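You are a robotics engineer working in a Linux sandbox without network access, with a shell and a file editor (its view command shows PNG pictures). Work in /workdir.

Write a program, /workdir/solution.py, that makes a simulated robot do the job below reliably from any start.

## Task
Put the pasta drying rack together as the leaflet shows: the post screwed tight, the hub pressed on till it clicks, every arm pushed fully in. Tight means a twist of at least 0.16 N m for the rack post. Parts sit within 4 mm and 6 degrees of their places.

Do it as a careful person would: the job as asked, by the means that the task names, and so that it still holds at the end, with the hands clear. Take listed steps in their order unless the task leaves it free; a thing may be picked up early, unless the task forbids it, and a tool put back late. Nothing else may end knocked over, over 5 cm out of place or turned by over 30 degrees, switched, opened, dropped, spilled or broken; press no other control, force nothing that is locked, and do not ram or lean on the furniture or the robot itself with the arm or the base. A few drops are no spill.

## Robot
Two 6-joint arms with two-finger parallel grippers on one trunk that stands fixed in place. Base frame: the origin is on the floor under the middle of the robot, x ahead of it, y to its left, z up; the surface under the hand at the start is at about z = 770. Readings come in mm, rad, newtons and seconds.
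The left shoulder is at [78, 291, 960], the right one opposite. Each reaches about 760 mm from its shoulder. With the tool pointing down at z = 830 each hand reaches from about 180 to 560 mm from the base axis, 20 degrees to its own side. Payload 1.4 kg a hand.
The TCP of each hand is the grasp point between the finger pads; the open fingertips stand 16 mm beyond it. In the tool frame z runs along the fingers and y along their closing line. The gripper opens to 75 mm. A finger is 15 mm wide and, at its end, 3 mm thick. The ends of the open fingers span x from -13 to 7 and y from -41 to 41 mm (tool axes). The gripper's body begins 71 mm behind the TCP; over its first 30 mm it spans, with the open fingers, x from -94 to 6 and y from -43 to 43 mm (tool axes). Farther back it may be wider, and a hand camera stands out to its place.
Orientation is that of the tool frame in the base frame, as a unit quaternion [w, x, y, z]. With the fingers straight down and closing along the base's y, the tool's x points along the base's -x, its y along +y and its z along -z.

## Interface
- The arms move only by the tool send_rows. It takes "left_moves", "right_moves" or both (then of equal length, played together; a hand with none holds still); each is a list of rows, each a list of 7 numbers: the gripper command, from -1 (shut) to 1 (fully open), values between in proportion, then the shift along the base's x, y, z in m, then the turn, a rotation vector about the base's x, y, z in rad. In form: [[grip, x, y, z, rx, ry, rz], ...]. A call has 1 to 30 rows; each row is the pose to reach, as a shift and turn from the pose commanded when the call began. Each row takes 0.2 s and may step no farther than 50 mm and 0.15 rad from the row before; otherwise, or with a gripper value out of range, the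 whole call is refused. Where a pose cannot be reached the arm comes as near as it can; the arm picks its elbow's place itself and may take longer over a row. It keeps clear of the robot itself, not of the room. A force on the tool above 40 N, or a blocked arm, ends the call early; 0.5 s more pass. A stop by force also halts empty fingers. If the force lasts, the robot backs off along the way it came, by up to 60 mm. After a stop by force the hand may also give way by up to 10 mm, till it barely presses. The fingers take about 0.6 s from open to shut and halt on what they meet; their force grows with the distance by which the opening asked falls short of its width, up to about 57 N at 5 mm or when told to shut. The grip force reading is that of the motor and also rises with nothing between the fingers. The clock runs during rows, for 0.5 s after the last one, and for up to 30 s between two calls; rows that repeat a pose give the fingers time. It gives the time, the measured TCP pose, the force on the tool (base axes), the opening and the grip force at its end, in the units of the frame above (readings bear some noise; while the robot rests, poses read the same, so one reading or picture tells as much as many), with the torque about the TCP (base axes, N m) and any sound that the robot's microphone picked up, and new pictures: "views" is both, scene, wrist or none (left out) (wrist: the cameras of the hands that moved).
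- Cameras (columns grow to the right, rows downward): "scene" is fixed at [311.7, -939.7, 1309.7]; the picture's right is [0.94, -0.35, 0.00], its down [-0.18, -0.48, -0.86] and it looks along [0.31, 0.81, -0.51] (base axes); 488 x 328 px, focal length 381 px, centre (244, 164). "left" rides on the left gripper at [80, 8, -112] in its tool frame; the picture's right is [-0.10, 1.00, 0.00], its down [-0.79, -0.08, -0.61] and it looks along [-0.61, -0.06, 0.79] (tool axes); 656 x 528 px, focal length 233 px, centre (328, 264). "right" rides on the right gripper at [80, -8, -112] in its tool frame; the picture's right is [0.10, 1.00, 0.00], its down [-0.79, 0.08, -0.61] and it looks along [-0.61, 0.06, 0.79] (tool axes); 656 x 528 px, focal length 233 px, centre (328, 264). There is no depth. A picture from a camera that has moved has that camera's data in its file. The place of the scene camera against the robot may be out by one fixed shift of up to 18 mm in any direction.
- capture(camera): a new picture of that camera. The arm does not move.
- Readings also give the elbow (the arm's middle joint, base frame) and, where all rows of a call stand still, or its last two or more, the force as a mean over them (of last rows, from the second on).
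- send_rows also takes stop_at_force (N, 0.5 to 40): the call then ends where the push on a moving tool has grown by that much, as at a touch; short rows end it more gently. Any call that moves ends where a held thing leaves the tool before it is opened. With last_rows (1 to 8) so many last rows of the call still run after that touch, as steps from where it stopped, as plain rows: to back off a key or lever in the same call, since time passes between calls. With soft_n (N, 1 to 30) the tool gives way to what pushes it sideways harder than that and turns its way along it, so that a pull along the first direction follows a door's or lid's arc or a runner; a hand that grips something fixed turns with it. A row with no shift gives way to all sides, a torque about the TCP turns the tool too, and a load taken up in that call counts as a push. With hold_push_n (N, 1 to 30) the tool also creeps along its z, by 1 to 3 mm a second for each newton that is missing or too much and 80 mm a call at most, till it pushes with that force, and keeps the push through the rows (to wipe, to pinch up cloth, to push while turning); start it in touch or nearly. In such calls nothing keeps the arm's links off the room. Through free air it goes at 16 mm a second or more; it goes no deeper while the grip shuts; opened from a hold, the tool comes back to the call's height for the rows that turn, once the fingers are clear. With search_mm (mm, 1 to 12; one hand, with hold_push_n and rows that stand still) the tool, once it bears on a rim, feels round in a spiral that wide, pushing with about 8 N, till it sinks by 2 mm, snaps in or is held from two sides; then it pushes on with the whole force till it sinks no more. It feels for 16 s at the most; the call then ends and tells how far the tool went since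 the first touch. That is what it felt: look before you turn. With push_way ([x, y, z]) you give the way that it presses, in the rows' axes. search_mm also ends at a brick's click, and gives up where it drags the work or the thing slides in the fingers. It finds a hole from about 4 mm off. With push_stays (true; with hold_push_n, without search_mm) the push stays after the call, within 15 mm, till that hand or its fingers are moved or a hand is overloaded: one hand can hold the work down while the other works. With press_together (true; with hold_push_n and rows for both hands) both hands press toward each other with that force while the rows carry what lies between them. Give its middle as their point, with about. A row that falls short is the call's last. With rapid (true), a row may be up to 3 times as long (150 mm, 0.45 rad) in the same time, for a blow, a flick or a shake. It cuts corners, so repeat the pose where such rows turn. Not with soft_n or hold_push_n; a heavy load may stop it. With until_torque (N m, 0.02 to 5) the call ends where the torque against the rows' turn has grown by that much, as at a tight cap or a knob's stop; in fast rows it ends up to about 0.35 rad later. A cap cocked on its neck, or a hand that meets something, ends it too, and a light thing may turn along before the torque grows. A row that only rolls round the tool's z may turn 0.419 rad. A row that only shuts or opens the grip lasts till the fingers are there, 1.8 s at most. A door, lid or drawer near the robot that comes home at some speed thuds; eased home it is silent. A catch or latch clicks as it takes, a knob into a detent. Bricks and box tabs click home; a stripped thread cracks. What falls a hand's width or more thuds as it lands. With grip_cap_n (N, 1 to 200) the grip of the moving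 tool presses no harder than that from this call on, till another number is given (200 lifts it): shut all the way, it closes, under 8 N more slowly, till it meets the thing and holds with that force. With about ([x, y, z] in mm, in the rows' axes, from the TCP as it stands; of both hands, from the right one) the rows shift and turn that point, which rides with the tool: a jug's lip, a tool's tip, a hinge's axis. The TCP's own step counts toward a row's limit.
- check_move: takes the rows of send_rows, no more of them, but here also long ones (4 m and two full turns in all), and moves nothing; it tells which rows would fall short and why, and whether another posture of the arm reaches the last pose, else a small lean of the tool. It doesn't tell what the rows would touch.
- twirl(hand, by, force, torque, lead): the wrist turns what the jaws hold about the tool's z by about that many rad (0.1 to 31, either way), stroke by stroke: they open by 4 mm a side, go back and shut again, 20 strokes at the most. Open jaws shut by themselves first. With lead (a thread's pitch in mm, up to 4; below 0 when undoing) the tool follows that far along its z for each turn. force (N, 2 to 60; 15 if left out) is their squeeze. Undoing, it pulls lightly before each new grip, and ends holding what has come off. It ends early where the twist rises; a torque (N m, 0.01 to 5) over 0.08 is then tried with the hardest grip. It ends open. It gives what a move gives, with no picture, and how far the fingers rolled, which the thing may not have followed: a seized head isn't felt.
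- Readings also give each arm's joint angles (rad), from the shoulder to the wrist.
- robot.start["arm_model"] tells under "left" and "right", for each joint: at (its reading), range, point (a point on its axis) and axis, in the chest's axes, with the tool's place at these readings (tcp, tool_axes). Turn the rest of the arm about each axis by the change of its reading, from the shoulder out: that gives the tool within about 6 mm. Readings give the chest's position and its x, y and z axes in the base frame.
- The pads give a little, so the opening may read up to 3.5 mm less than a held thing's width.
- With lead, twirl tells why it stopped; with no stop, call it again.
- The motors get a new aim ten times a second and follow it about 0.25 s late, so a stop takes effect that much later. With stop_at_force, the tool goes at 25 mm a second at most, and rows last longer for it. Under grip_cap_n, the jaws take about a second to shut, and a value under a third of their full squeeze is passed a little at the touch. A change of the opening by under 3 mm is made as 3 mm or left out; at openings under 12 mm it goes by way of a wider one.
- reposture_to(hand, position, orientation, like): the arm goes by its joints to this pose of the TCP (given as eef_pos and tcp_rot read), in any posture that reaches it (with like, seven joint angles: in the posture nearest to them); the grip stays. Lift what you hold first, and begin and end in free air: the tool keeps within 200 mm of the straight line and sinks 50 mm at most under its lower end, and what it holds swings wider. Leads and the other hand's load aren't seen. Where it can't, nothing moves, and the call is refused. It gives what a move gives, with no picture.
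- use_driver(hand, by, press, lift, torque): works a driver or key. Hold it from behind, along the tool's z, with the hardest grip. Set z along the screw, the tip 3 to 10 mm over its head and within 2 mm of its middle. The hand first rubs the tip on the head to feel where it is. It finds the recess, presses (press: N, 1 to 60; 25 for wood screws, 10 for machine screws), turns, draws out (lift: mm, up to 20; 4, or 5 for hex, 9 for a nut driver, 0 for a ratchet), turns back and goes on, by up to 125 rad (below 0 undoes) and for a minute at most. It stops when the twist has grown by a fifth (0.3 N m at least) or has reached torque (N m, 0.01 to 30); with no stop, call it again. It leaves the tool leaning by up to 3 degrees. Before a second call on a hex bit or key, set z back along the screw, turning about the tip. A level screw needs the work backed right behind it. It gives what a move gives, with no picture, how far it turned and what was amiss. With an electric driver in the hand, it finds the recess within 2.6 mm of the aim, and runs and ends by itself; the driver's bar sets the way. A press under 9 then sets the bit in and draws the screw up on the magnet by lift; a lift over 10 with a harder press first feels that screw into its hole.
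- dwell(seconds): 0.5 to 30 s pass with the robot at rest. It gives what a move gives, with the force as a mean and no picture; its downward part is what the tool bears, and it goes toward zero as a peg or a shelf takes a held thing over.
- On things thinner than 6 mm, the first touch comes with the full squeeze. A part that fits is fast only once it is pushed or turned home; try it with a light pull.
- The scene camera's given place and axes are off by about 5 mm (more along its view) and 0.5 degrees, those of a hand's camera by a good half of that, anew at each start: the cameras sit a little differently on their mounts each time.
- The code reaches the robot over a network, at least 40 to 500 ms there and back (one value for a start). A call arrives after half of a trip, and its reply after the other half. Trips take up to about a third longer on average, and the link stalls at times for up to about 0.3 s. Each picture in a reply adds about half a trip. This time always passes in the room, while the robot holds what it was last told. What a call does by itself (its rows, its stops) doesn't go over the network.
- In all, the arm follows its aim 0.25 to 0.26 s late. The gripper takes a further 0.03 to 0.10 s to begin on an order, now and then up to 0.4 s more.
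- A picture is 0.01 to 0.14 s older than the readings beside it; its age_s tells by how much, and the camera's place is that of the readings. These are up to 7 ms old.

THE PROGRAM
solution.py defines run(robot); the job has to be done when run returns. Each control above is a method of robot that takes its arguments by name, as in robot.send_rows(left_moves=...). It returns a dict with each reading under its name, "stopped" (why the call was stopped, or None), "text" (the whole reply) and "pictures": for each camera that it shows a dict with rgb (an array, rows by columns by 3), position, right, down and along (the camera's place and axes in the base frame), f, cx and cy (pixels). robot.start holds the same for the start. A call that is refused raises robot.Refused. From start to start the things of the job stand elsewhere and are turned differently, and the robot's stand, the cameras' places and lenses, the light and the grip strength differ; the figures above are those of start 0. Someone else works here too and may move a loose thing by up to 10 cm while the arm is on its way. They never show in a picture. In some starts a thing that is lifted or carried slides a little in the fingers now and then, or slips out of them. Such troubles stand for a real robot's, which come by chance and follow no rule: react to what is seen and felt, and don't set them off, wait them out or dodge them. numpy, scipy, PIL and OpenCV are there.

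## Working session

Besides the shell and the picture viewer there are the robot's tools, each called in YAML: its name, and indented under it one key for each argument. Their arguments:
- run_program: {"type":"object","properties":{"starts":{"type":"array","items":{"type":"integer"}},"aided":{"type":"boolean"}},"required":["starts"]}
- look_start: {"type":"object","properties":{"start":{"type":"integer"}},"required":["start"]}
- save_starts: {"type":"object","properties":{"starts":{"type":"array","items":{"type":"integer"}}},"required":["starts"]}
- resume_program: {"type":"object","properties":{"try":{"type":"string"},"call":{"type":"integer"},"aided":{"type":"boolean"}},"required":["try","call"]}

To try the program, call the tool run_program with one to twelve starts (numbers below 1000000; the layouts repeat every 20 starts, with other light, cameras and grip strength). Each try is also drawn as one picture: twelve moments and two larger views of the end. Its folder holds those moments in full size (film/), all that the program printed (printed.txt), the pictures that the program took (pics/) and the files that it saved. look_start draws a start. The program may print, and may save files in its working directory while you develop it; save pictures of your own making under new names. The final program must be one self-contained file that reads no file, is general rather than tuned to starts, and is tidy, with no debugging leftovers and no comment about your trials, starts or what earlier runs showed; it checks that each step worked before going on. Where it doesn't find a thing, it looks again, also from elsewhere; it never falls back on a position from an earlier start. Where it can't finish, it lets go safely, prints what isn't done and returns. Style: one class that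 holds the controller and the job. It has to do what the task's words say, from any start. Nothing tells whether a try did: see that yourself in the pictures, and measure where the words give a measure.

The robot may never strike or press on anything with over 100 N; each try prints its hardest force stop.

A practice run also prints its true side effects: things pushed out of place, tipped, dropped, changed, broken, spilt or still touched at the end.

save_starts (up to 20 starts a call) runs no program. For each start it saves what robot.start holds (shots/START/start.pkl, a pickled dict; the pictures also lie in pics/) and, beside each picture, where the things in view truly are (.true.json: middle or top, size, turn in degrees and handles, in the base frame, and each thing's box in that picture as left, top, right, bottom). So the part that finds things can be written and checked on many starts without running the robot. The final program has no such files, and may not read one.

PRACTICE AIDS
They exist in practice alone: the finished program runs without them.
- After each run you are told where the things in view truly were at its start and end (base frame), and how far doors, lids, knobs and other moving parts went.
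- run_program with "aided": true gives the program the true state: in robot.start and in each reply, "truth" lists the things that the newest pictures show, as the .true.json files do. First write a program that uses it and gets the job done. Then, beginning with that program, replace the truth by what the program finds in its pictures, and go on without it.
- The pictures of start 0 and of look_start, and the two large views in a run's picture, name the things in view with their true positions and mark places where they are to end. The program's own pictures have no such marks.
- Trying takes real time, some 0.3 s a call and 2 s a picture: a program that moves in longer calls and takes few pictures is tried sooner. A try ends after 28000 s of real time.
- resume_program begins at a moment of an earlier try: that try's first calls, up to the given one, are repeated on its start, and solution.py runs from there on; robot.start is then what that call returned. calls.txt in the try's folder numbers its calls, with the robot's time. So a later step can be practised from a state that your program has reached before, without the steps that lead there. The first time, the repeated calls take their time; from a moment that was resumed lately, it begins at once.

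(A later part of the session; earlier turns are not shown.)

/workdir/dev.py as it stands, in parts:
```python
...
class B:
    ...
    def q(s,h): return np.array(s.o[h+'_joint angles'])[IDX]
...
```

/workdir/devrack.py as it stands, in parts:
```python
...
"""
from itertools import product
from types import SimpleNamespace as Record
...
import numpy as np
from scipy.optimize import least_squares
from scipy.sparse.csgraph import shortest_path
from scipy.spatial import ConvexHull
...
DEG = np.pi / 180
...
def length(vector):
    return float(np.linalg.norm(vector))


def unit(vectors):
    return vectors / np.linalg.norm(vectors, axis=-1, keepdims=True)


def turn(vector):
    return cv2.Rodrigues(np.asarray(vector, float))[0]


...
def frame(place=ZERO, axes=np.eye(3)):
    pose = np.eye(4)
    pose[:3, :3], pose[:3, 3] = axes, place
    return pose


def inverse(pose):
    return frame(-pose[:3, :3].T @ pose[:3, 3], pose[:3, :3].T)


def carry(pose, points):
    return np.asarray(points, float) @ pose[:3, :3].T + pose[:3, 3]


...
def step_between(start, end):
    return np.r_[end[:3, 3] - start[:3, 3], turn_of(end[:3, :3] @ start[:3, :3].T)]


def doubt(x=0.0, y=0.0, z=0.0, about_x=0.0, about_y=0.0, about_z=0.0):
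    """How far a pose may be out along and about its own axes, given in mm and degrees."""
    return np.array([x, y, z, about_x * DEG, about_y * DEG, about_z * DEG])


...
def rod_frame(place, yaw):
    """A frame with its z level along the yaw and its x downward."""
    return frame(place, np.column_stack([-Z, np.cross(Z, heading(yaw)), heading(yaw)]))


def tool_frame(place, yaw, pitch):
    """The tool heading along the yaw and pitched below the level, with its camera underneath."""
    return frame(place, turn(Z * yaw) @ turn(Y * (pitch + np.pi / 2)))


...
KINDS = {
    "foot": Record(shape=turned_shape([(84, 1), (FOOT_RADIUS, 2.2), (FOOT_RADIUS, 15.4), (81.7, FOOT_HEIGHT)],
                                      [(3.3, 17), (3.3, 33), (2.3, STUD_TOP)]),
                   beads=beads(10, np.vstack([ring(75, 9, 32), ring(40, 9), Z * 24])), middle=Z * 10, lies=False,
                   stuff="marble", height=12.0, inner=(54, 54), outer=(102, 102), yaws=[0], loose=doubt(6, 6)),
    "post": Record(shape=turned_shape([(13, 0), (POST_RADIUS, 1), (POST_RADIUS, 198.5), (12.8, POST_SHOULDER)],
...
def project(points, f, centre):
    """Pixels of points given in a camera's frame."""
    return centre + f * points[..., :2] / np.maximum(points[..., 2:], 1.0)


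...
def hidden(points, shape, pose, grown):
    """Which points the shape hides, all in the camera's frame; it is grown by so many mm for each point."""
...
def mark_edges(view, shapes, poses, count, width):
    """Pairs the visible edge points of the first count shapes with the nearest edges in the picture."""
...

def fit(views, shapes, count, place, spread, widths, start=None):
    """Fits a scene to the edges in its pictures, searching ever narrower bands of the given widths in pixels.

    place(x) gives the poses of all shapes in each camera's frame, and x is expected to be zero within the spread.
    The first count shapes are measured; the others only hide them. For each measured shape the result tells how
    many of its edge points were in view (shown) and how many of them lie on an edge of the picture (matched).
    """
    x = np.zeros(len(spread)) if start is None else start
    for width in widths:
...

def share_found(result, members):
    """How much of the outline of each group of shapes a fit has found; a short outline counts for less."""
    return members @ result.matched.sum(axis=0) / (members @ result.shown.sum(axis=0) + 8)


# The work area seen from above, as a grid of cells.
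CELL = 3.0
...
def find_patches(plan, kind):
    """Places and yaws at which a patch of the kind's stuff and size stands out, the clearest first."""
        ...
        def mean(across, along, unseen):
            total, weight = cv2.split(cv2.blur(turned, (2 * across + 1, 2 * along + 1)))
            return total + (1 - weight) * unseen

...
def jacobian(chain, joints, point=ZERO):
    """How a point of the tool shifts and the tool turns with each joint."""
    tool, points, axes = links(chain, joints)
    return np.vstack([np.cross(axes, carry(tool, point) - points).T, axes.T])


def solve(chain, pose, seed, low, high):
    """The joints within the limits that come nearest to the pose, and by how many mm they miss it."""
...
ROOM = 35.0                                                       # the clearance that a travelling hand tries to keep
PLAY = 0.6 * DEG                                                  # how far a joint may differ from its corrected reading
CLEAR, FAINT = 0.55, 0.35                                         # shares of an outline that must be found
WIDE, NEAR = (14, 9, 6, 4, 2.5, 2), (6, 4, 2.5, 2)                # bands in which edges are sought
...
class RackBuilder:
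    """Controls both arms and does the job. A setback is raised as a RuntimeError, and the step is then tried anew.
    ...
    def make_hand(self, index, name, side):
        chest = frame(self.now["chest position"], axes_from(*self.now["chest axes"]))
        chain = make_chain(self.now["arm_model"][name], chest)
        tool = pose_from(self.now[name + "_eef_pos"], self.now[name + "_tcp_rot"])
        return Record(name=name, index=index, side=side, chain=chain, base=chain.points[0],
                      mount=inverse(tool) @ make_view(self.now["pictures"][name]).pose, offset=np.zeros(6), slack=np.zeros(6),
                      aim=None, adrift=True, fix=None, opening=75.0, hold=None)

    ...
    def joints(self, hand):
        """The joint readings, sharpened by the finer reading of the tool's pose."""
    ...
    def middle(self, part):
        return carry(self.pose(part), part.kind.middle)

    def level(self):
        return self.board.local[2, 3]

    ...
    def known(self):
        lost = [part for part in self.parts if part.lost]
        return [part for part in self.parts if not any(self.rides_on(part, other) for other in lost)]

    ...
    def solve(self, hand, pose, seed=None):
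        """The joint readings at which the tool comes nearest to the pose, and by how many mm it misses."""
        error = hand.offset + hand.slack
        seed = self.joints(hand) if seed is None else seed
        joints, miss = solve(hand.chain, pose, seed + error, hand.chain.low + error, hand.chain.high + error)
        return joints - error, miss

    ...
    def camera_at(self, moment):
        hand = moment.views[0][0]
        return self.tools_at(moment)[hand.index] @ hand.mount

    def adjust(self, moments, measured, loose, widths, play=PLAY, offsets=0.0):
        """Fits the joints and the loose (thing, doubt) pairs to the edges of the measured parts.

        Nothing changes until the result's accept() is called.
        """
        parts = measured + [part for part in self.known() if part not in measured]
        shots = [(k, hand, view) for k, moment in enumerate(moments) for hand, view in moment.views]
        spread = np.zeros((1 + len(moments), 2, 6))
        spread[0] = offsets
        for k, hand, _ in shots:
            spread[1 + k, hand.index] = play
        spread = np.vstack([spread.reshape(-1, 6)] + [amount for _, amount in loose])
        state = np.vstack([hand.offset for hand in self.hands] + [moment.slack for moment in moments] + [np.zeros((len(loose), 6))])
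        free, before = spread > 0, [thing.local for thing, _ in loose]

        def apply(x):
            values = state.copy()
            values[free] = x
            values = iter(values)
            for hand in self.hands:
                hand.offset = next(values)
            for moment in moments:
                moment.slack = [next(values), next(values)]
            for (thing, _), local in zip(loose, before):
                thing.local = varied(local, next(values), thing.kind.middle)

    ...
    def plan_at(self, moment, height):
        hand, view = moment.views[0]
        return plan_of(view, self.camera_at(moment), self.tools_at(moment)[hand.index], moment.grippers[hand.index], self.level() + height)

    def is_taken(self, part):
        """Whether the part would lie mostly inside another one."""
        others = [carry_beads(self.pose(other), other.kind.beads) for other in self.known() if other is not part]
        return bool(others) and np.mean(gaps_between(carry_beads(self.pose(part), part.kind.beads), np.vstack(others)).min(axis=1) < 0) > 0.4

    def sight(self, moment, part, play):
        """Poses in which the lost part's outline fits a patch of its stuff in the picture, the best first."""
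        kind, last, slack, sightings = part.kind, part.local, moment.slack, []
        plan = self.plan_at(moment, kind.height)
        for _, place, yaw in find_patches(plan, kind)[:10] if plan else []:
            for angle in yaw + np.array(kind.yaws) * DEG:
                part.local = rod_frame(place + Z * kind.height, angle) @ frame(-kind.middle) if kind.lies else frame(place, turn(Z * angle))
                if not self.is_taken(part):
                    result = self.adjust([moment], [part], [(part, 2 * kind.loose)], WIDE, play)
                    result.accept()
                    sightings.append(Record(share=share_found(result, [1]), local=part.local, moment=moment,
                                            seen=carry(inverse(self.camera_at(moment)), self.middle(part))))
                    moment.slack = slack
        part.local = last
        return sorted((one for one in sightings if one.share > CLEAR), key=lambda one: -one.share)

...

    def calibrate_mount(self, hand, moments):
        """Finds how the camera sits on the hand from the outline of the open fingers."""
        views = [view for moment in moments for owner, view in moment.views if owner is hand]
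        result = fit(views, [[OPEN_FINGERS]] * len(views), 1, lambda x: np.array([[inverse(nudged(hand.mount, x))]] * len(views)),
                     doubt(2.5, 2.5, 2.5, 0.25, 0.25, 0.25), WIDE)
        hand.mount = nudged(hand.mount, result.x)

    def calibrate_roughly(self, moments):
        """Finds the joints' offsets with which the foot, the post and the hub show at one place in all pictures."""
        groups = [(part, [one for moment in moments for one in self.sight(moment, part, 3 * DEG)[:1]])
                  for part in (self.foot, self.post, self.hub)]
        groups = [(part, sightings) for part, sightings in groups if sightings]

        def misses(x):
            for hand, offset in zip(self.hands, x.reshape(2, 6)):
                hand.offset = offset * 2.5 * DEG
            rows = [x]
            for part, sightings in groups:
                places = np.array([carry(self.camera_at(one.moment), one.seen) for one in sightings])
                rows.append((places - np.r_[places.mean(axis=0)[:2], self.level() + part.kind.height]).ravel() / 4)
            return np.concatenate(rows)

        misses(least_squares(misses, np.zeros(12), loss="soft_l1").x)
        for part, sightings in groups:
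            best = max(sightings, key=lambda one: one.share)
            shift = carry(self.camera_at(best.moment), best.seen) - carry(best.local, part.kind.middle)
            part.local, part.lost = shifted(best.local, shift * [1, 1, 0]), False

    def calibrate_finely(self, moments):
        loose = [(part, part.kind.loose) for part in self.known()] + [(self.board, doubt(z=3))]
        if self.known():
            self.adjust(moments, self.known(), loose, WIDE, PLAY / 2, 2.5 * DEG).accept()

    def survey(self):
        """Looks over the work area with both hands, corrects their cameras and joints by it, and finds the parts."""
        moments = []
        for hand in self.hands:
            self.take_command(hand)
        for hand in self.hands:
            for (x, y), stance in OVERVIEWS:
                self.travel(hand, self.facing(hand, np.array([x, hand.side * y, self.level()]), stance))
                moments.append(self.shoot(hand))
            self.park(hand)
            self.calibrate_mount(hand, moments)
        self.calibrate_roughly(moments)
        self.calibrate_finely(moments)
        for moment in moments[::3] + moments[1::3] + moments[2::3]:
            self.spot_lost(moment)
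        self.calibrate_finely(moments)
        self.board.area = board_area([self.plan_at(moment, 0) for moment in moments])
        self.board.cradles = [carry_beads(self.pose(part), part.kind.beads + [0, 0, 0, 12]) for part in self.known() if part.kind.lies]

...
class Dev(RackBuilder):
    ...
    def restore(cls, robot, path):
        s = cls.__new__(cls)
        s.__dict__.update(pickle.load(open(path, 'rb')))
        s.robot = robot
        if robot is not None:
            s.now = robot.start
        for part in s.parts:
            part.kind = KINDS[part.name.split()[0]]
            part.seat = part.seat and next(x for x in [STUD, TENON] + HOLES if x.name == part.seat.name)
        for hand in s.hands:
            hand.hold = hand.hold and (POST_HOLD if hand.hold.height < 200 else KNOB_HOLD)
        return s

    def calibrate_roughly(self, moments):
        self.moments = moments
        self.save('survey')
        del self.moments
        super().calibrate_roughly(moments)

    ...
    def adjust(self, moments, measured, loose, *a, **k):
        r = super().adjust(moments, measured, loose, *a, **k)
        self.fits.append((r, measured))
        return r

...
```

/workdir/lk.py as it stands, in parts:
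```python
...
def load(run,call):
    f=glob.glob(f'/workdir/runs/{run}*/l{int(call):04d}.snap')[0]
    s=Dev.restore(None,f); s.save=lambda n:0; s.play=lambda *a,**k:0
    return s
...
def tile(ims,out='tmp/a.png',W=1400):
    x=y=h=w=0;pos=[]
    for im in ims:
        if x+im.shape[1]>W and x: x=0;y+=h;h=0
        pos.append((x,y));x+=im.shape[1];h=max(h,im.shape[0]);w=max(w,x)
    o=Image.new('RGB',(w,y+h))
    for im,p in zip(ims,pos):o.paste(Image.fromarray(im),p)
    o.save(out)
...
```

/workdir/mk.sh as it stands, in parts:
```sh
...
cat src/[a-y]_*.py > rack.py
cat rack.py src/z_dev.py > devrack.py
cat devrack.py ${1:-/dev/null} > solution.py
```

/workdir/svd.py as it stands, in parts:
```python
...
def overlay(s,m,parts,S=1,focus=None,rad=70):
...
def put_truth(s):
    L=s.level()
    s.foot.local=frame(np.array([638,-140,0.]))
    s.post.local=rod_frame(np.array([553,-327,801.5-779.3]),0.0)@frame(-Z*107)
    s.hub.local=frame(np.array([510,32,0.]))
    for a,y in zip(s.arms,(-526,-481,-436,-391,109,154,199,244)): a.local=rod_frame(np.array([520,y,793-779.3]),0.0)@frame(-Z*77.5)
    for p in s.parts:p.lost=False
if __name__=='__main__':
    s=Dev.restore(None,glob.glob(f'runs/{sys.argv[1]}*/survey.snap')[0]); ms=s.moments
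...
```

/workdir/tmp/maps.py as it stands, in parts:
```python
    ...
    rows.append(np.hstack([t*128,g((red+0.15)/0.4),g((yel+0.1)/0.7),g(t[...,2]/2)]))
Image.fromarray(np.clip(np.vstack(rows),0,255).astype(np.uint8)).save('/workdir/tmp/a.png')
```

```bash
cd /workdir && cat > sf.py <<'EOF'
from devrack import *
from svd import overlay, put_truth
from lk import tile
import sys,glob,time
from itertools import combinations
FILES=sorted(glob.glob('runs/029*/survey.snap')+glob.glob('runs/030*/survey.snap'))
def features(view,gripper,tool_in_camera):
    grey=cv2.createCLAHE(3.0,(6,6)).apply(np.clip(view.tones.mean(axis=2)*128,0,255).astype(np.uint8))
    points,marks=cv2.SIFT_create(2500,contrastThreshold=0.02).detectAndCompute(grey,None)
    rays=unit(np.column_stack([(np.array([p.pt for p in points])-view.centre)/view.f,np.ones(len(points))]))
    keep=~hidden(rays*400,gripper,tool_in_camera,np.full(len(rays),4.0))
    return rays[keep],marks[keep]
def matches(a,b):
    pairs=np.array([(m.queryIdx,m.trainIdx) for m,n in cv2.BFMatcher().knnMatch(a[1],b[1],k=2) if m.distance<0.8*n.distance]).reshape(-1,2)
    return a[0][pairs[:,0]],b[0][pairs[:,1]]
def calib(s,ms,verbose=False):
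    fs=[features(m.views[0][1],m.grippers[m.views[0][0].index],inverse(m.views[0][0].mount)) for m in ms]
    pairs=[(i,j,*matches(fs[i],fs[j])) for i,j in combinations(range(len(ms)),2)]
    def misses(x,split=False):
        for hand,offset in zip(s.hands,x.reshape(2,6)): hand.offset=offset*2.5*DEG
        cams=[s.camera_at(m) for m in ms]; rows=[]
        for i,j,a,b in pairs:
            t=unit(cams[j][:3,3]-cams[i][:3,3]); a=a@cams[i][:3,:3].T; b=b@cams[j][:3,:3].T
            rows.append(np.cross(a,b)@t/np.sqrt(2-(a@t)**2-(b@t)**2)/DEG)
        return rows if split else np.concatenate(rows)
    x=np.zeros(12)
    for scale in (8,5,3,2,1,.5):
        for _ in range(3):
            m=misses(x); J=np.column_stack([(misses(x+1e-3*e)-m)/1e-3 for e in np.eye(12)])
            w=1/(1+(m/scale)**2)**2/scale**2/4
            x=x-np.linalg.solve(J.T@(J*w[:,None])+np.eye(12),J.T@(w*m)+x)
    rows=misses(x,True)
    if verbose: print(' '.join(f'{i}{j}:{(np.abs(r)<.5).sum()}/{len(r)}' for (i,j,_,_),r in zip(pairs,rows)))
    return x
if __name__=='__main__':
  for f in FILES:
    s=Dev.restore(None,f); ms=s.moments; t=time.time(); print(f)
    x=calib(s,ms,True); print((x*2.5).round(1),round(time.time()-t,1))
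    put_truth(s)
    # error of the true parts in the pictures after the rough calibration
    loose=[(p,doubt(.5,.5,.5)) for p in s.parts]
    cams=[s.camera_at(m) for m in ms]
    r=s.adjust(ms,s.parts,loose,(20,14,9,6,4,2.5,2),PLAY/2,2.5*DEG); r.accept()
    print(np.r_[s.hands[0].offset,s.hands[1].offset].round(3)/DEG, 'share',round(float(r.matched.sum()/r.shown.sum()),2),
       'cam err',[f'{length(d[:3]):.0f}/{length(d[3:])/DEG:.1f}' for d in (step_between(c,s.camera_at(m)) for c,m in zip(cams,ms))])
EOF
python3 sf.py
```

```text
runs/029_start1/survey.snap
01:22/94 02:23/100 03:42/112 04:55/121 05:14/84 12:23/93 13:10/62 14:45/128 15:3/81 23:10/82 24:15/81 25:21/89 34:11/67 35:7/59 45:41/137
[-0.9  0.9  1.1  1.3 -1.   0.1  0.3  0.4 -0.   0.4  0.3  2.1] 1.3
[-0.69  1.6  -1.32  1.89 -1.2  -1.15  0.29 -1.6   2.86 -2.12  1.2   2.75] share 0.86 cam err ['7/2.0', '7/1.9', '12/1.9', '3/2.3', '4/2.2', '9/1.6']
runs/029_start3/survey.snap
01:60/135 02:6/121 03:56/100 04:40/72 05:26/78 12:30/79 13:22/67 14:26/92 15:12/71 23:1/53 24:5/45 25:16/72 34:27/77 35:18/84 45:48/152
[ 0.6 -0.7 -4.1 -1.9 -1.6  2.2 -1.8 -0.3  0.3 -0.6 -0.4 -0.5] 1.3
[ 0.52 -3.27  1.49 -4.64 -1.26  3.61 -0.17 -0.23  0.52 -0.29 -0.63 -0.86] share 0.7 cam err ['12/1.7', '12/3.3', '17/1.0', '8/2.0', '8/2.1', '7/2.1']
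runs/030_start10/survey.snap
01:30/114 02:21/92 03:48/118 04:64/125 05:33/118 12:25/94 13:4/75 14:40/99 15:5/94 23:12/76 24:11/92 25:35/142 34:14/59 35:24/77 45:47/152
[-0.1  0.5  0.5  0.8 -0.9  1.9 -0.4  0.7  0.6  1.3 -1.8 -0.9] 1.3
[-0.57  0.86 -0.63  1.03 -0.8   1.78 -0.92  1.2  -0.97  1.66 -1.95 -2.01] share 0.88 cam err ['3/0.8', '5/0.8', '6/0.7', '6/1.0', '7/0.9', '9/0.8']
runs/030_start11/survey.snap
01:20/70 02:19/84 03:51/119 04:31/88 05:18/99 12:24/94 13:11/69 14:26/85 15:6/79 23:6/60 24:3/62 25:29/88 34:14/70 35:13/66 45:23/120
[ 0.5  0.6  0.4  0.9 -0.9 -1.4 -0.7  0.7  1.2  2.4  0.1  1.2] 1.3
[-0.34  1.15 -0.92  1.15 -0.74 -1.55 -0.57  2.98 -2.69  3.95  0.11  0.74] share 0.86 cam err ['5/1.1', '7/1.0', '8/1.0', '10/1.0', '9/0.8', '10/1.2']
runs/030_start14/survey.snap
01:21/65 02:13/98 03:37/95 04:28/91 05:6/79 12:20/88 13:9/62 14:49/126 15:8/53 23:14/71 24:5/70 25:25/86 34:17/77 35:25/105 45:41/128
[ 0.3  0.4  1.   0.9  0.6 -0.3 -0.7  0.9  0.2  1.5 -1.  -2.6] 1.4
[-0.06  1.32 -1.03  1.43  0.52 -0.92 -0.46  1.38 -1.32  1.72 -0.74 -2.75] share 0.9 cam err ['5/0.7', '6/0.7', '10/0.8', '5/1.1', '4/1.2', '7/0.8']
runs/030_start15/survey.snap
01:22/76 02:24/65 03:43/118 04:73/133 05:14/74 12:27/114 13:5/71 14:47/116 15:5/86 23:5/69 24:11/103 25:31/107 34:17/73 35:11/75 45:30/114
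[ 0.8  1.1  0.4  2.   0.6  2.3 -0.9  0.7  1.4  3.3  0.1 -1.9] 1.3
[-0.17  2.35 -2.23  2.92  0.69  2.46 -0.11  3.61 -3.21  4.13  0.52 -3.09] share 0.85 cam err ['6/1.4', '9/1.5', '12/1.1', '15/2.5', '12/2.1', '20/1.9']
runs/030_start16/survey.snap
01:29/100 02:15/80 03:63/112 04:45/121 05:17/65 12:29/103 13:10/72 14:62/128 15:9/81 23:10/86 24:3/95 25:32/103 34:4/61 35:9/69 45:20/123
[ 1.3  0.   0.9 -0.9  3.2  0.8  0.4  0.1  0.4  0.2  1.2  3.2] 1.3
[ 1.32 -0.29  0.34 -0.52  3.15  0.4   0.29 -0.57  0.97 -0.52  1.32  3.09] share 0.91 cam err ['4/0.6', '5/0.7', '5/0.8', '2/0.9', '1/0.8', '1/0.9']
runs/030_start17/survey.snap
01:39/107 02:43/102 03:59/127 04:77/142 05:48/115 12:19/111 13:16/82 14:54/143 15:6/86 23:13/92 24:4/90 25:22/81 34:18/90 35:24/80 45:48/146
[-0.4  0.1 -1.6 -2.8  0.1  6.  -0.8 -0.2 -1.  -2.1 -0.1  0.1] 1.4
[ 0.97 -3.9   4.58 -4.98  1.89  7.73  0.29 -2.75  3.21 -3.38 -0.    0.34] share 0.87 cam err ['17/1.5', '19/1.4', '24/1.2', '11/0.7', '12/0.9', '17/1.0']
runs/030_start18/survey.snap
01:22/89 02:32/105 03:30/85 04:26/106 05:9/56 12:13/92 13:21/78 14:36/89 15:5/59 23:6/72 24:5/69 25:14/82 34:8/76 35:13/76 45:27/128
[ 0.6 -0.2  0.  -1.2  0.8 -1.2 -0.8  0.2  0.2 -0.4 -0.1  3.3] 1.4
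[ 0.8  -1.38  1.89 -2.23  1.15 -1.15 -0.23 -0.63  1.09 -0.8   0.17  3.61] share 0.9 cam err ['4/0.2', '4/0.4', '5/0.7', '3/0.5', '5/0.4', '4/0.5']
runs/030_start19/survey.snap
01:25/85 02:30/86 03:46/108 04:40/95 05:27/87 12:27/81 13:11/63 14:26/84 15:5/68 23:20/82 24:6/44 25:29/81 34:23/71 35:32/102 45:68/167
[-2.6  0.9 -0.3 -0.2 -3.6  2.7  0.8  0.7 -1.3 -2.7  0.6 -1.3] 1.3
[-1.26 -0.4   0.86 -0.34 -2.92  2.06  1.26 -3.38  4.07 -4.58  1.49 -0.11] share 0.87 cam err ['7/1.7', '9/1.8', '5/2.0', '15/1.3', '14/1.0', '19/1.4']
runs/030_start2/survey.snap
01:30/97 02:24/95 03:53/108 04:41/88 05:10/58 12:22/82 13:6/60 14:42/98 15:3/60 23:6/82 24:9/75 25:27/105 34:11/63 35:11/70 45:29/116
[ 0.4  0.2 -0.3 -0.1  0.1  1.6 -1.   0.   0.2  1.4 -1.4  1.8] 1.3
[-0.17 -0.23  0.4  -0.23  0.06  1.83 -0.97  0.86 -0.57  1.2  -1.72  0.92] share 0.9 cam err ['3/0.8', '6/1.0', '2/0.7', '5/0.9', '4/1.0', '4/1.1']
runs/030_start20/survey.snap
01:34/117 02:32/98 03:53/109 04:46/100 05:23/91 12:29/101 13:8/70 14:46/89 15:5/73 23:10/71 24:11/67 25:24/83 34:14/57 35:16/88 45:37/128
[-0.4  1.   0.  -1.6 -1.9  2.2 -1.1  1.1 -0.7 -0.2 -1.8  0.3] 1.3
[-0.57 -1.2   1.66 -1.6  -1.6   1.78 -0.34 -0.92  1.43 -1.2  -1.32  0.17] share 0.91 cam err ['11/0.7', '9/0.6', '8/1.0', '7/1.2', '8/1.3', '6/1.3']
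runs/030_start21/survey.snap
01:23/99 02:32/101 03:34/89 04:57/120 05:19/101 12:22/93 13:12/87 14:38/117 15:4/76 23:15/79 24:15/79 25:34/122 34:14/80 35:9/88 45:41/123
[-1.1  0.8  0.9  1.  -1.3 -0.   0.6  0.5 -0.5  0.2  0.3  1.7] 1.3
[-0.74  1.49 -1.15  1.72 -1.26 -1.2   0.34 -1.03  1.43 -1.32  0.97  2.58] share 0.91 cam err ['6/1.6', '5/1.8', '9/1.8', '4/1.8', '3/1.6', '4/1.7']
runs/030_start8/survey.snap
01:24/81 02:24/77 03:44/92 04:44/101 05:11/90 12:14/83 13:15/73 14:36/132 15:11/105 23:4/54 24:4/61 25:24/97 34:11/71 35:14/78 45:24/105
[ 0.2  0.6  0.3  1.6  0.1 -2.3 -1.1  1.1 -0.2  2.2 -3.   3.5] 1.4
[ 0.11  1.43 -1.38  1.66  0.17 -2.75 -1.72  1.32 -1.03  2.12 -2.64  3.04] share 0.92 cam err ['4/0.9', '5/0.9', '9/0.9', '5/1.5', '5/0.9', '7/0.9']
```

```bash
cd /workdir && cat > sf2.py <<'EOF'
from sf import *
import pickle
data=[]
for f in FILES:
    s=Dev.restore(None,f); ms=s.moments
    calib(s,ms)
    if 'start3' in f: s.hands[0].offset=np.array([.5,-6,6,-8,-1.2,3])*DEG
    put_truth(s); loose=[(p,doubt(.5,.5,.5)) for p in s.parts]
    for _ in range(2):
        r=s.adjust(ms,s.parts,loose,(20,14,9,6,4,2.5,2),PLAY/2,5*DEG); r.accept()
    print(f,(np.r_[s.hands[0].offset,s.hands[1].offset]/DEG).round(1),round(float(r.matched.sum()/r.shown.sum()),2),[round(float(np.abs(m.slack).max()/DEG),1) for m in ms])
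    data.append((f,[(h.chain,h.offset,h.side) for h in s.hands],[s.camera_at(m) for m in ms]))
pickle.dump(data,open('tmp/offs.pkl','wb'))
EOF
python3 sf2.py; cat > sf3.py <<'EOF'
from devrack import *
import pickle
data=pickle.load(open('tmp/offs.pkl','rb'))
hs=[h for d in data for h in d[1]]
res=[]
for r in (250,300,350,400,450,500):
  for z in (780,850,920,1000,1080):
    for pitch in (90,75,60,45,20,0):
        e=[]
        for ch,off,side in hs:
            b=ch.points[0]; q,miss=solve(ch,tool_frame(np.array([b[0]+r,b[1],z]),0,pitch*DEG),ch.at,ch.low,ch.high)
            if miss>3: break
            e.append(jacobian(ch,q)@off)
        else:
            e=np.array(e); res.append((np.sqrt((e[:,:3]**2).sum(1).mean()),r,z,pitch,np.sqrt((e**2).mean(0))/[1,1,1,DEG,DEG,DEG],e.mean(0)/[1,1,1,DEG,DEG,DEG]))
for x in sorted(res,key=lambda x:x[0])[:8]: print(x)
o=np.array([h[1] for h in hs])/DEG
w,v=np.linalg.eigh(o.T@o/len(o)); print(np.sqrt(w)); print(v.T)
EOF
python3 sf3.py
```

```text
runs/029_start1/survey.snap [-0.7  1.6 -1.3  1.9 -1.2 -1.2  0.3 -1.7  3.1 -2.3  1.2  2.7] 0.85 [0.4, 0.4, 0.3, 0.3, 0.2, 0.2]
runs/029_start3/survey.snap [ 1.  -6.9  8.2 -9.1  0.2  4.6 -0.1 -0.3  0.6 -0.4 -0.6 -0.8] 0.85 [0.8, 0.8, 0.5, 0.1, 0.1, 0.1]
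runs/030_start10/survey.snap [-0.6  0.9 -0.7  1.1 -0.8  1.8 -1.   1.2 -0.9  1.6 -2.  -2. ] 0.88 [0.2, 0.3, 0.1, 0.3, 0.4, 0.2]
runs/030_start11/survey.snap [-0.4  1.1 -0.9  1.1 -0.7 -1.6 -0.6  3.3 -3.3  4.3  0.1  0.7] 0.86 [0.2, 0.2, 0.2, 0.4, 0.4, 0.6]
runs/030_start14/survey.snap [-0.   1.3 -1.   1.5  0.5 -0.9 -0.5  1.4 -1.3  1.7 -0.7 -2.8] 0.9 [0.3, 0.3, 0.2, 0.4, 0.4, 0.2]
runs/030_start15/survey.snap [-0.2  2.3 -2.3  2.9  0.7  2.5 -0.1  3.6 -3.3  4.2  0.5 -3.1] 0.86 [0.4, 0.4, 0.3, 0.7, 0.4, 0.3]
runs/030_start16/survey.snap [ 1.3 -0.3  0.4 -0.5  3.2  0.4  0.3 -0.6  1.  -0.6  1.3  3.1] 0.91 [0.3, 0.2, 0.5, 0.3, 0.3, 0.1]
runs/030_start17/survey.snap [ 1.  -3.9  4.7 -5.1  1.9  7.8  0.3 -2.9  3.4 -3.6 -0.   0.4] 0.88 [0.6, 0.7, 0.3, 0.4, 0.2, 0.3]
runs/030_start18/survey.snap [ 0.8 -1.4  2.  -2.3  1.1 -1.2 -0.2 -0.7  1.1 -0.8  0.2  3.6] 0.9 [0.4, 0.2, 0.3, 0.2, 0.1, 0.1]
runs/030_start19/survey.snap [-1.3 -0.4  0.9 -0.4 -2.9  2.1  1.3 -3.4  4.3 -4.7  1.6 -0. ] 0.87 [0.4, 0.2, 0.3, 0.5, 0.3, 0.3]
runs/030_start2/survey.snap [ 0.  -0.1  0.4 -0.3  0.4  1.9 -1.   0.9 -0.6  1.3 -1.7  0.9] 0.9 [0.1, 0.1, 0.1, 0.2, 0.3, 0.2]
runs/030_start20/survey.snap [-0.6 -1.2  1.7 -1.6 -1.6  1.8 -0.3 -0.9  1.4 -1.2 -1.3  0.2] 0.91 [0.4, 0.3, 0.2, 0.3, 0.3, 0.2]
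runs/030_start21/survey.snap [-0.8  1.5 -1.1  1.7 -1.3 -1.2  0.4 -1.1  1.5 -1.4  1.   2.6] 0.91 [0.5, 0.4, 0.4, 0.3, 0.3, 0.2]
runs/030_start8/survey.snap [ 0.1  1.4 -1.4  1.7  0.2 -2.7 -1.7  1.4 -1.1  2.1 -2.7  3. ] 0.92 [0.4, 0.4, 0.2, 0.3, 0.3, 0.3]
(np.float64(3.658802958813895), 300, 1000, 90, array([1.9 , 2.62, 1.71, 1.4 , 2.63, 2.58]), array([-1.07, -0.4 , -1.5 ,  0.1 ,  0.15,  0.09]))
(np.float64(3.7574416423037516), 250, 1080, 75, array([1.68, 2.56, 2.18, 1.41, 2.63, 2.49]), array([-0.58, -0.31, -1.77,  0.05,  0.15,  0.11]))
(np.float64(3.775011232288327), 300, 1080, 75, array([1.7 , 2.62, 2.11, 1.41, 2.63, 2.49]), array([-0.57, -0.4 , -1.64,  0.05,  0.15,  0.11]))
(np.float64(3.79097042143403), 300, 1000, 75, array([1.8 , 2.62, 2.06, 1.41, 2.63, 2.49]), array([-1.16, -0.4 , -1.84,  0.05,  0.15,  0.11]))
(np.float64(3.8035610171583643), 300, 920, 90, array([2.21, 2.62, 1.65, 1.4 , 2.63, 2.58]), array([-1.64, -0.4 , -1.47,  0.1 ,  0.15,  0.09]))
(np.float64(3.8349779403471564), 250, 1080, 60, array([1.54, 2.56, 2.4 , 1.62, 2.63, 2.27]), array([-0.51, -0.31, -2.09, -0.01,  0.15,  0.12]))
(np.float64(3.897282839122025), 300, 1080, 60, array([1.26, 2.62, 2.59, 1.62, 2.63, 2.27]), array([-0.62, -0.4 , -2.01, -0.01,  0.15,  0.12]))
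(np.float64(3.926369515285117), 250, 1080, 45, array([1.22, 2.56, 2.71, 1.93, 2.63, 1.94]), array([-0.38, -0.31, -2.39, -0.07,  0.15,  0.11]))
[0.05 0.11 0.31 1.44 2.03 4.76]
[[ 0.73 -0.3   0.22  0.51 -0.27  0.03]
 [ 0.53  0.66 -0.05 -0.47 -0.24  0.06]
 [-0.19  0.47  0.8   0.29  0.14 -0.07]
 [-0.36 -0.08  0.15 -0.08 -0.91 -0.11]
 [ 0.15 -0.18  0.14 -0.27  0.12 -0.91]
 [-0.09  0.46 -0.53  0.59 -0.1  -0.38]]
```

```bash
cd /workdir && python3 - <<'EOF'
import re
def sub(path, old, new, count=1):
    s=open(path).read()
    assert s.count(old)>=1, (path, old)
    assert count!=1 or s.count(old)==1, (path, old, s.count(old))
    open(path,'w').write(s.replace(old,new))
open('tmp/sub.py','w').write('''
def sub(path, old, new, count=1):
    path='/workdir/src/'+path
    s=open(path).read()
    assert s.count(old)>=1, (path, old)
    assert count!=1 or s.count(old)==1, (path, old, s.count(old))
    open(path,'w').write(s.replace(old,new))
def between(path, start, end, new):
    path='/workdir/src/'+path
    s=open(path).read()
    i=s.index(start); j=s.index(end,i+1) if end else len(s)
    open(path,'w').write(s[:i]+new+s[j:])
''')
EOF
python3 - <<'EOF'
import sys; sys.path.insert(0,'/workdir/tmp')
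from sub import *
sub('a_geo.py','from itertools import product','from itertools import combinations, product')
sub('a_geo.py','from scipy.optimize import least_squares\n','')
between('c_vis.py','def fit(views','def share_found','''def settle(misses, x, spread, worth, scales, tolerance):
    """One robust least-squares step: an x that makes the misses small and is itself small beside its spread.

    Misses that are large beside the scales, which are taken in turn, count for little. Returns x and what is still missed.
    """
    miss = misses(x)
    slopes = np.column_stack([(misses(x + 1e-3 * step) - miss) / 1e-3 for step in np.diag(spread)])
    move = np.zeros(len(x))
    for scale in scales:
        weight = worth / (1 + ((miss + slopes @ move) / scale) ** 2) ** 2 / (tolerance + 0.75 * scale) ** 2
        move = -np.linalg.solve(slopes.T @ (slopes * weight[:, None]) + np.eye(len(x)), slopes.T @ (weight * miss) + x / spread)
    return x + move * spread, miss + slopes @ move


def fit(views, shapes, count, place, spread, widths, start=None):
    """Fits a scene to the edges in its pictures, searching ever narrower bands of the given widths in pixels.

    place(x) gives the poses of all shapes in each camera's frame, and x is expected to be zero within the spread.
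    The first count shapes are measured; the others only hide them. For each measured shape the result tells how
    many of its edge points were in view (shown) and how many of them lie on an edge of the picture (matched).
    """
    x = np.zeros(len(spread)) if start is None else start
    for width in widths:
        marks = [mark_edges(view, own, poses, count, width) for view, own, poses in zip(views, shapes, place(x))]
        shot = np.repeat(np.arange(len(views)), [len(mark[0]) for mark in marks])
        body, points, found, normals, clear, worth = (np.concatenate(column) for column in zip(*marks))
        f, centre = np.array([[view.f] for view in views])[shot], np.array([view.centre for view in views])[shot]

        def misses(guess):
            poses = place(guess)[shot, body]
            seen = np.einsum("nij,nj->ni", poses[:, :3, :3], points) + poses[:, :3, 3]
            return np.sum((project(seen, f, centre) - found) * normals, axis=1)

        x, miss = settle(misses, x, spread, worth * clear, np.geomspace(width, max(0.4, width / 5), 6), 0.7)
    tally = np.zeros((2, len(views), count))
    np.add.at(tally[0], (shot, body), worth)
    np.add.at(tally[1], (shot, body), worth * ((np.abs(miss) < 1.0) & (clear > 0.3)))
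    return Record(x=x, shown=tally[0], matched=tally[1])


''')
sub('c_vis.py','''# The work area seen from above''','''def find_landmarks(view, gripper, tool):
    """Rays to the distinct spots of the picture that are not on the gripper, and a description of each."""
    grey = cv2.createCLAHE(3.0, (6, 6)).apply(np.clip(view.tones.mean(axis=2) * 128, 0, 255).astype(np.uint8))
    spots, descriptions = cv2.SIFT_create(2500, contrastThreshold=0.02).detectAndCompute(grey, None)
    rays = unit(np.column_stack([(cv2.KeyPoint_convert(spots) - view.centre) / view.f, np.ones(len(spots))]))
    free = ~hidden(400 * rays, gripper, tool, np.full(len(rays), 4.0))
    return Record(rays=rays[free], descriptions=descriptions[free])


def shared_rays(first, second):
    """The rays to the landmarks that two pictures have in common."""
    pairs = cv2.BFMatcher().knnMatch(first.descriptions, second.descriptions, k=2)
    clear = [best for best, runner_up in pairs if best.distance < 0.8 * runner_up.distance]
    return first.rays[[match.queryIdx for match in clear]], second.rays[[match.trainIdx for match in clear]]


def ray_misses(first, second, rays):
    """By how many degrees each pair of rays from two cameras fails to meet."""
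    line, a, b = unit(second[:3, 3] - first[:3, 3]), rays[0] @ first[:3, :3].T, rays[1] @ second[:3, :3].T
    return np.cross(a, b) @ line / np.sqrt(2.001 - (a @ line) ** 2 - (b @ line) ** 2) / DEG


# The work area seen from above''')
sub('e_ctl.py','''PLAY = 0.6 * DEG  ''','''MISREAD = doubt(3, 3, 3, 3.5, 3.5, 3.5)                           # how far a tool may be from its reading at the start
PLAY = 0.6 * DEG  ''')
sub('e_ctl.py','''base=chain.points[0],
''','''base=chain.points[0], leverage=jacobian(chain, chain.at),
''')
sub('f_see.py','play=PLAY, offsets=0.0)','play=PLAY, misread=0.0)')
sub('f_see.py','spread[0] = offsets','spread[0] = misread')
sub('f_see.py','state = np.vstack([hand.offset for hand in self.hands] + [moment.slack for moment in moments] + [np.zeros((len(loose), 6))])',
 'state = np.vstack([hand.leverage @ hand.offset for hand in self.hands] + [moment.slack for moment in moments]\n                          + [np.zeros((len(loose), 6))])')
sub('f_see.py','hand.offset = next(values)','hand.offset = np.linalg.solve(hand.leverage, next(values))')
between('f_see.py','    def calibrate_roughly','    def survey','''    def calibrate_roughly(self, moments):
        """Finds the joints' offsets with which the rays to the landmarks of the room meet."""
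        landmarks = [find_landmarks(view, moment.grippers[hand.index], inverse(hand.mount))
                     for moment in moments for hand, view in moment.views]
        pairs = [(a, b, shared_rays(landmarks[a], landmarks[b])) for a, b in combinations(range(len(moments)), 2)]

        def misses(guess):
            for hand, error in zip(self.hands, guess.reshape(2, 6)):
                hand.offset = np.linalg.solve(hand.leverage, error)
            cameras = [self.camera_at(moment) for moment in moments]
            return np.concatenate([ray_misses(cameras[a], cameras[b], rays) for a, b, rays in pairs])

        errors = np.zeros(12)
        for scale in np.geomspace(10, 0.5, 12):
            errors = settle(misses, errors, np.tile(MISREAD, 2), 0.5, [scale] * 3, 1.0)[0]
        misses(errors)

    def calibrate_finely(self, moments):
        """Finds the parts in the pictures, and fits them and the joints' offsets to all the pictures at once."""
        self.spot_lost(moments)
        loose = [(part, part.kind.loose) for part in self.known()] + [(self.board, doubt(z=3))]
        if self.known():
            self.adjust(moments, self.known(), loose, WIDE, PLAY / 2, MISREAD).accept()

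''')
sub('f_see.py','''        self.calibrate_finely(moments)
        for moment in moments[::3] + moments[1::3] + moments[2::3]:
            self.spot_lost(moment)
        self.calibrate_finely(moments)
''','''        for _ in range(2):
            self.calibrate_finely(moments)
''')
between('f_see.py','    def sight(','    def calibrate_mount','''    def sight(self, moment, part):
        """Poses in which the lost part's outline fits a patch of its stuff in the picture, each with the share that fits."""
        kind, last, slack, sightings = part.kind, part.local, moment.slack, []
        plan = self.plan_at(moment, kind.height)
        for _, place, yaw in find_patches(plan, kind)[:10] if plan else []:
            for angle in yaw + np.array(kind.yaws) * DEG:
                part.local = rod_frame(place + Z * kind.height, angle) @ frame(-kind.middle) if kind.lies else frame(place, turn(Z * angle))
                if not self.is_taken(part):
                    result = self.adjust([moment], [part], [(part, 2 * kind.loose)], WIDE, PLAY / 2)
                    result.accept()
                    sightings.append((share_found(result, [1]), part.local))
                    moment.slack = slack
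        part.local = last
        return sightings

    def spot_lost(self, moments):
        for kind in KINDS.values():
            lost = [part for part in self.parts if part.lost and part.kind is kind]
            sightings = [one for moment in moments for one in self.sight(moment, lost[0])] if lost else []
            for share, local in sorted(sightings, key=lambda one: -one[0]):
                if lost and share > SURE:
                    part, last = lost[0], lost[0].local
                    part.local = local
                    if self.is_taken(part):
                        part.local = last
                    else:
                        lost.pop(0).lost = False

''')
sub('f_see.py','self.spot_lost(moment)\n','self.spot_lost([moment])\n')
sub('e_ctl.py','CLEAR, FAINT = 0.55, 0.35                                         #','SURE, CLEAR, FAINT = 0.62, 0.55, 0.35                             #')
sub('z_dev.py','''        for hand in s.hands:
''','''        for hand in s.hands:
            hand.leverage = jacobian(hand.chain, hand.chain.at)
''')
EOF
./mk.sh && cat > sv.py <<'EOF'
"""sv.py : redo the surveys offline"""
import sys,glob,time,pickle
from devrack import *
from svd import put_truth
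from multiprocessing import Pool
cv2.setNumThreads(1)
TRUE={d[0]:d for d in pickle.load(open('tmp/offs.pkl','rb'))}
def survey(f):
    s=Dev.restore(None,f); s.save=lambda n:0; ms=s.moments; out=f[5:16]
    put_truth(s); truth=[s.middle(p) for p in s.parts]
    for p in s.parts: p.lost=True; p.local=None
    t=time.process_time()
    def err():
        if f not in TRUE: return ''
        d=np.array([step_between(c,s.camera_at(m)) for c,m in zip(TRUE[f][2],ms)])
        return f' {np.linalg.norm(d[:,:3],axis=1).max():.0f}/{np.linalg.norm(d[:,3:],axis=1).max()/DEG:.1f}'
    RackBuilder.calibrate_roughly(s,ms); out+=err()
    log=[]; orig=s.sight
    def sight(m,p):
        r=orig(m,p)
        for sh,l in r:
            c=carry(s.board.local@l,p.kind.middle); d=min(length(c-x) for x,q in zip(truth,s.parts) if q.kind is p.kind)
            log.append((p.name.split()[0],d<22,sh))
        return r
    s.sight=sight
    for _ in range(2): s.calibrate_finely(ms); out+=err()+f' n={len(s.known())}'
    e=[min(length(s.middle(p)-x) for x,q in zip(truth,s.parts) if q.kind is p.kind) if not p.lost else -1 for p in s.parts]
    out+=f' lvl {s.level():.1f} err '+' '.join(f'{x:.0f}' for x in e)+' | '
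    for k in KINDS:
        out+=f"{k[0]} {max([x[2] for x in log if x[0]==k and x[1]],default=0):.2f}/{max([x[2] for x in log if x[0]==k and not x[1]],default=0):.2f} "
    return out+f'cpu {time.process_time()-t:.0f}'
if __name__=='__main__':
    fs=sorted(f for a in sys.argv[1:] for f in glob.glob(f'runs/{a}*/survey.snap'))
    with Pool(2) as p:
        for o in p.imap(survey,fs): print(o)
EOF
OMP_NUM_THREADS=1 python3 sv.py 029 030
```

```text
029_start1/ 12/1.2 11/0.8 n=10 12/0.9 n=11 lvl 779.7 err 3 3 2 3 2 3 5 2 5 12 8 | f 0.57/0.77 p 0.91/0.62 h 0.87/0.39 a 0.92/0.61 cpu 10
029_start3/ 24/3.1 23/2.7 n=11 18/3.8 n=11 lvl 779.4 err 8 3 1 1 30 24 3 2 3 5 1 | f 0.75/0.00 p 0.90/0.63 h 0.83/0.42 a 0.91/0.91 cpu 9
030_start10 5/1.0 2/0.3 n=11 2/0.3 n=11 lvl 780.6 err 3 4 2 2 2 2 2 4 4 6 6 | f 0.88/0.14 p 0.88/0.65 h 0.80/0.26 a 0.92/0.58 cpu 10
030_start11 8/1.9 4/1.5 n=11 4/1.5 n=11 lvl 779.5 err 3 5 3 2 2 4 2 2 5 9 9 | f 0.77/0.28 p 0.91/0.65 h 0.84/0.29 a 0.92/0.61 cpu 9
030_start14 5/0.9 3/0.4 n=11 3/0.4 n=11 lvl 779.7 err 4 5 3 3 6 5 2 3 3 7 2 | f 0.76/0.77 p 0.92/0.69 h 0.83/0.38 a 0.90/0.58 cpu 10
030_start15 14/2.4 10/1.9 n=11 6/0.7 n=11 lvl 778.9 err 9 10 6 6 6 6 6 6 10 6 10 | f 0.79/0.81 p 0.88/0.65 h 0.86/0.30 a 0.91/0.60 cpu 9
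030_start16 6/1.0 3/0.2 n=11 4/0.5 n=11 lvl 779.6 err 4 3 4 4 4 4 4 4 4 4 11 | f 0.76/0.21 p 0.90/0.51 h 0.84/0.35 a 0.92/0.72 cpu 9
030_start17 16/1.3 9/0.6 n=11 11/0.7 n=11 lvl 780.3 err 9 7 10 11 11 7 7 11 10 7 8 | f 0.50/0.74 p 0.91/0.64 h 0.82/0.31 a 0.92/0.76 cpu 10
030_start18 5/1.1 4/0.4 n=11 5/0.5 n=11 lvl 780.6 err 4 3 5 6 6 6 5 5 4 5 7 | f 0.81/0.24 p 0.92/0.52 h 0.84/0.31 a 0.90/0.59 cpu 9
030_start19 12/1.5 6/0.6 n=11 7/0.6 n=11 lvl 780.5 err 7 6 5 4 4 3 8 8 4 9 12 | f 0.50/0.73 p 0.92/0.60 h 0.81/0.30 a 0.92/0.58 cpu 10
030_start2/ 4/0.5 4/0.5 n=11 4/0.4 n=11 lvl 780.6 err 2 1 2 2 2 2 2 6 5 3 6 | f 0.55/0.76 p 0.91/0.63 h 0.84/0.37 a 0.92/0.76 cpu 10
030_start20 8/1.0 5/0.6 n=11 5/0.5 n=11 lvl 780.4 err 4 3 5 3 4 5 4 5 4 4 5 | f 0.90/0.19 p 0.92/0.62 h 0.85/0.43 a 0.92/0.75 cpu 10
030_start21 4/1.2 3/0.5 n=11 2/0.5 n=11 lvl 779.8 err 3 3 2 2 2 5 2 2 5 11 6 | f 0.51/0.76 p 0.92/0.66 h 0.86/0.36 a 0.92/0.59 cpu 10
030_start8/ 7/1.7 2/0.3 n=11 3/0.3 n=11 lvl 779.4 err 1 3 1 1 1 2 3 1 4 8 8 | f 0.86/0.78 p 0.91/0.59 h 0.88/0.38 a 0.91/0.58 cpu 10
```

```bash
cd /workdir && cat > sf4.py <<'EOF'
from devrack import *
from svd import overlay, put_truth
from lk import tile
import pickle,sys
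TRUE={d[0]:d for d in pickle.load(open('tmp/offs.pkl','rb'))}
for f in ['runs/029_start3/survey.snap','runs/030_start17/survey.snap','runs/030_start15/survey.snap']:
    s=Dev.restore(None,f); ms=s.moments; put_truth(s); s.board.local[2,3]=779.6
    for h,d in zip(s.hands,TRUE[f][1]): h.offset=d[1]
    print(f,[h.mount[:3,3] for h in s.hands])
    for m in ms:
        h=m.views[0][0]
        for _ in range(2):
            r=s.adjust([m],s.parts,[],(20,14,9,6,4,2.5,2),3*DEG); r.accept()
        print(h.name[0],(m.joints[h.index]/DEG).round(),((h.offset+m.slack[h.index])/DEG).round(1),(m.slack[h.index]/DEG).round(1),round(float(r.matched.sum()/r.shown.sum()),2))
    if 'start3' in f: tile([overlay(s,m,s.parts,2)[:520,:1312] for m in ms[:3]])
EOF
python3 sf4.py
```

```text
runs/029_start3/survey.snap [array([  79.58,    8.16, -108.5 ]), array([  78.57,  -10.  , -110.58])]
l [-2. 28. 64. 73. 90. -0.] [ -1.1  -8.6  11.8 -11.4  -1.3   2.9] [-2.1 -1.7  3.6 -2.3 -1.5 -1.6] 0.88
l [35. 28. 61. 71. 90. -1.] [  2.2  -8.2  11.4 -11.4   0.7   5.9] [ 1.2 -1.3  3.2 -2.3  0.5  1.3] 0.82
l [ 22.   6. 126.   3.  90.   0.] [ 1.8 -7.5  7.6 -8.7  1.1  4.5] [ 0.8 -0.6 -0.5  0.4  0.9 -0.1] 0.79
r [-2. 28. 63. 73. 90. -0.] [-0.2 -0.4  0.6 -0.4 -0.7 -0.8] [-0.1 -0.1  0.   0.  -0.1 -0. ] 0.91
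r [35. 28. 61. 71. 90. -0.] [-0.   0.2 -0.4  0.4 -0.5 -0.8] [ 0.1  0.5 -1.   0.8  0.1  0. ] 0.92
r [ 22.   6. 127.   2.  90.  -0.] [-0.1 -0.5  0.3  0.2 -0.5 -0.7] [ 0.  -0.2 -0.3  0.6  0.1  0.1] 0.85
runs/030_start17/survey.snap [array([  82.33,    9.18, -112.41]), array([  80.34,   -5.72, -112.67])]
l [-2. 28. 63. 73. 90.  0.] [-0.2 -5.5  7.5 -6.8  0.9  7. ] [-1.2 -1.6  2.8 -1.6 -1.  -0.8] 0.93
l [35. 28. 60. 71. 90. -1.] [ 1.8 -4.5  6.7 -6.6  2.4  8.7] [ 0.8 -0.6  2.  -1.5  0.5  0.9] 0.89
l [ 22.   6. 126.   3.  90.   1.] [ 1.2 -4.3  4.3 -4.6  2.1  7.7] [ 0.2 -0.4 -0.4  0.5  0.1 -0.1] 0.92
r [-2. 27. 64. 73. 90. -0.] [-0.5 -3.5  4.7 -4.3 -0.4 -0.1] [-0.7 -0.7  1.3 -0.7 -0.4 -0.5] 0.9
r [35. 28. 61. 71. 89. -0.] [ 1.  -2.8  3.8 -4.   0.5  1.2] [ 0.7  0.   0.4 -0.4  0.5  0.8] 0.92
r [ 21.   6. 126.   3.  90.   0.] [ 0.8 -3.3  2.9 -2.7  0.6  0.6] [ 0.6 -0.4 -0.6  0.9  0.6  0.2] 0.8
runs/030_start15/survey.snap [array([  76.4 ,    4.81, -111.5 ]), array([  83.07,   -5.86, -115.06])]
l [-2. 28. 63. 73. 90.  0.] [ 0.4  2.9 -3.7  3.7  0.9  3. ] [ 0.6  0.6 -1.4  0.8  0.2  0.5] 0.94
l [35. 29. 60. 71. 90.  1.] [-0.4  2.3 -2.7  3.5  1.1  2.2] [-0.2  0.  -0.5  0.6  0.4 -0.2] 0.91
l [ 22.   6. 126.   2.  91.   0.] [-0.4  2.5 -2.4  3.   0.3  2.3] [-0.2  0.2 -0.1  0.1 -0.4 -0.2] 0.92
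r [-2. 28. 63. 74. 90. -0.] [ 1.   3.5 -3.2  3.9  0.8 -2.2] [ 1.1 -0.1  0.1 -0.3  0.3  0.9] 0.7
r [35. 29. 60. 72. 90.  1.] [-1.2  4.9 -6.4  6.6  0.  -4.2] [-1.   1.3 -3.1  2.4 -0.5 -1.1] 0.92
r [ 21.   6. 126.   3.  91.  -0.] [-1.1  3.8 -3.5  4.5 -0.6 -4.1] [-1.   0.1 -0.2  0.3 -1.2 -1. ] 0.88
```

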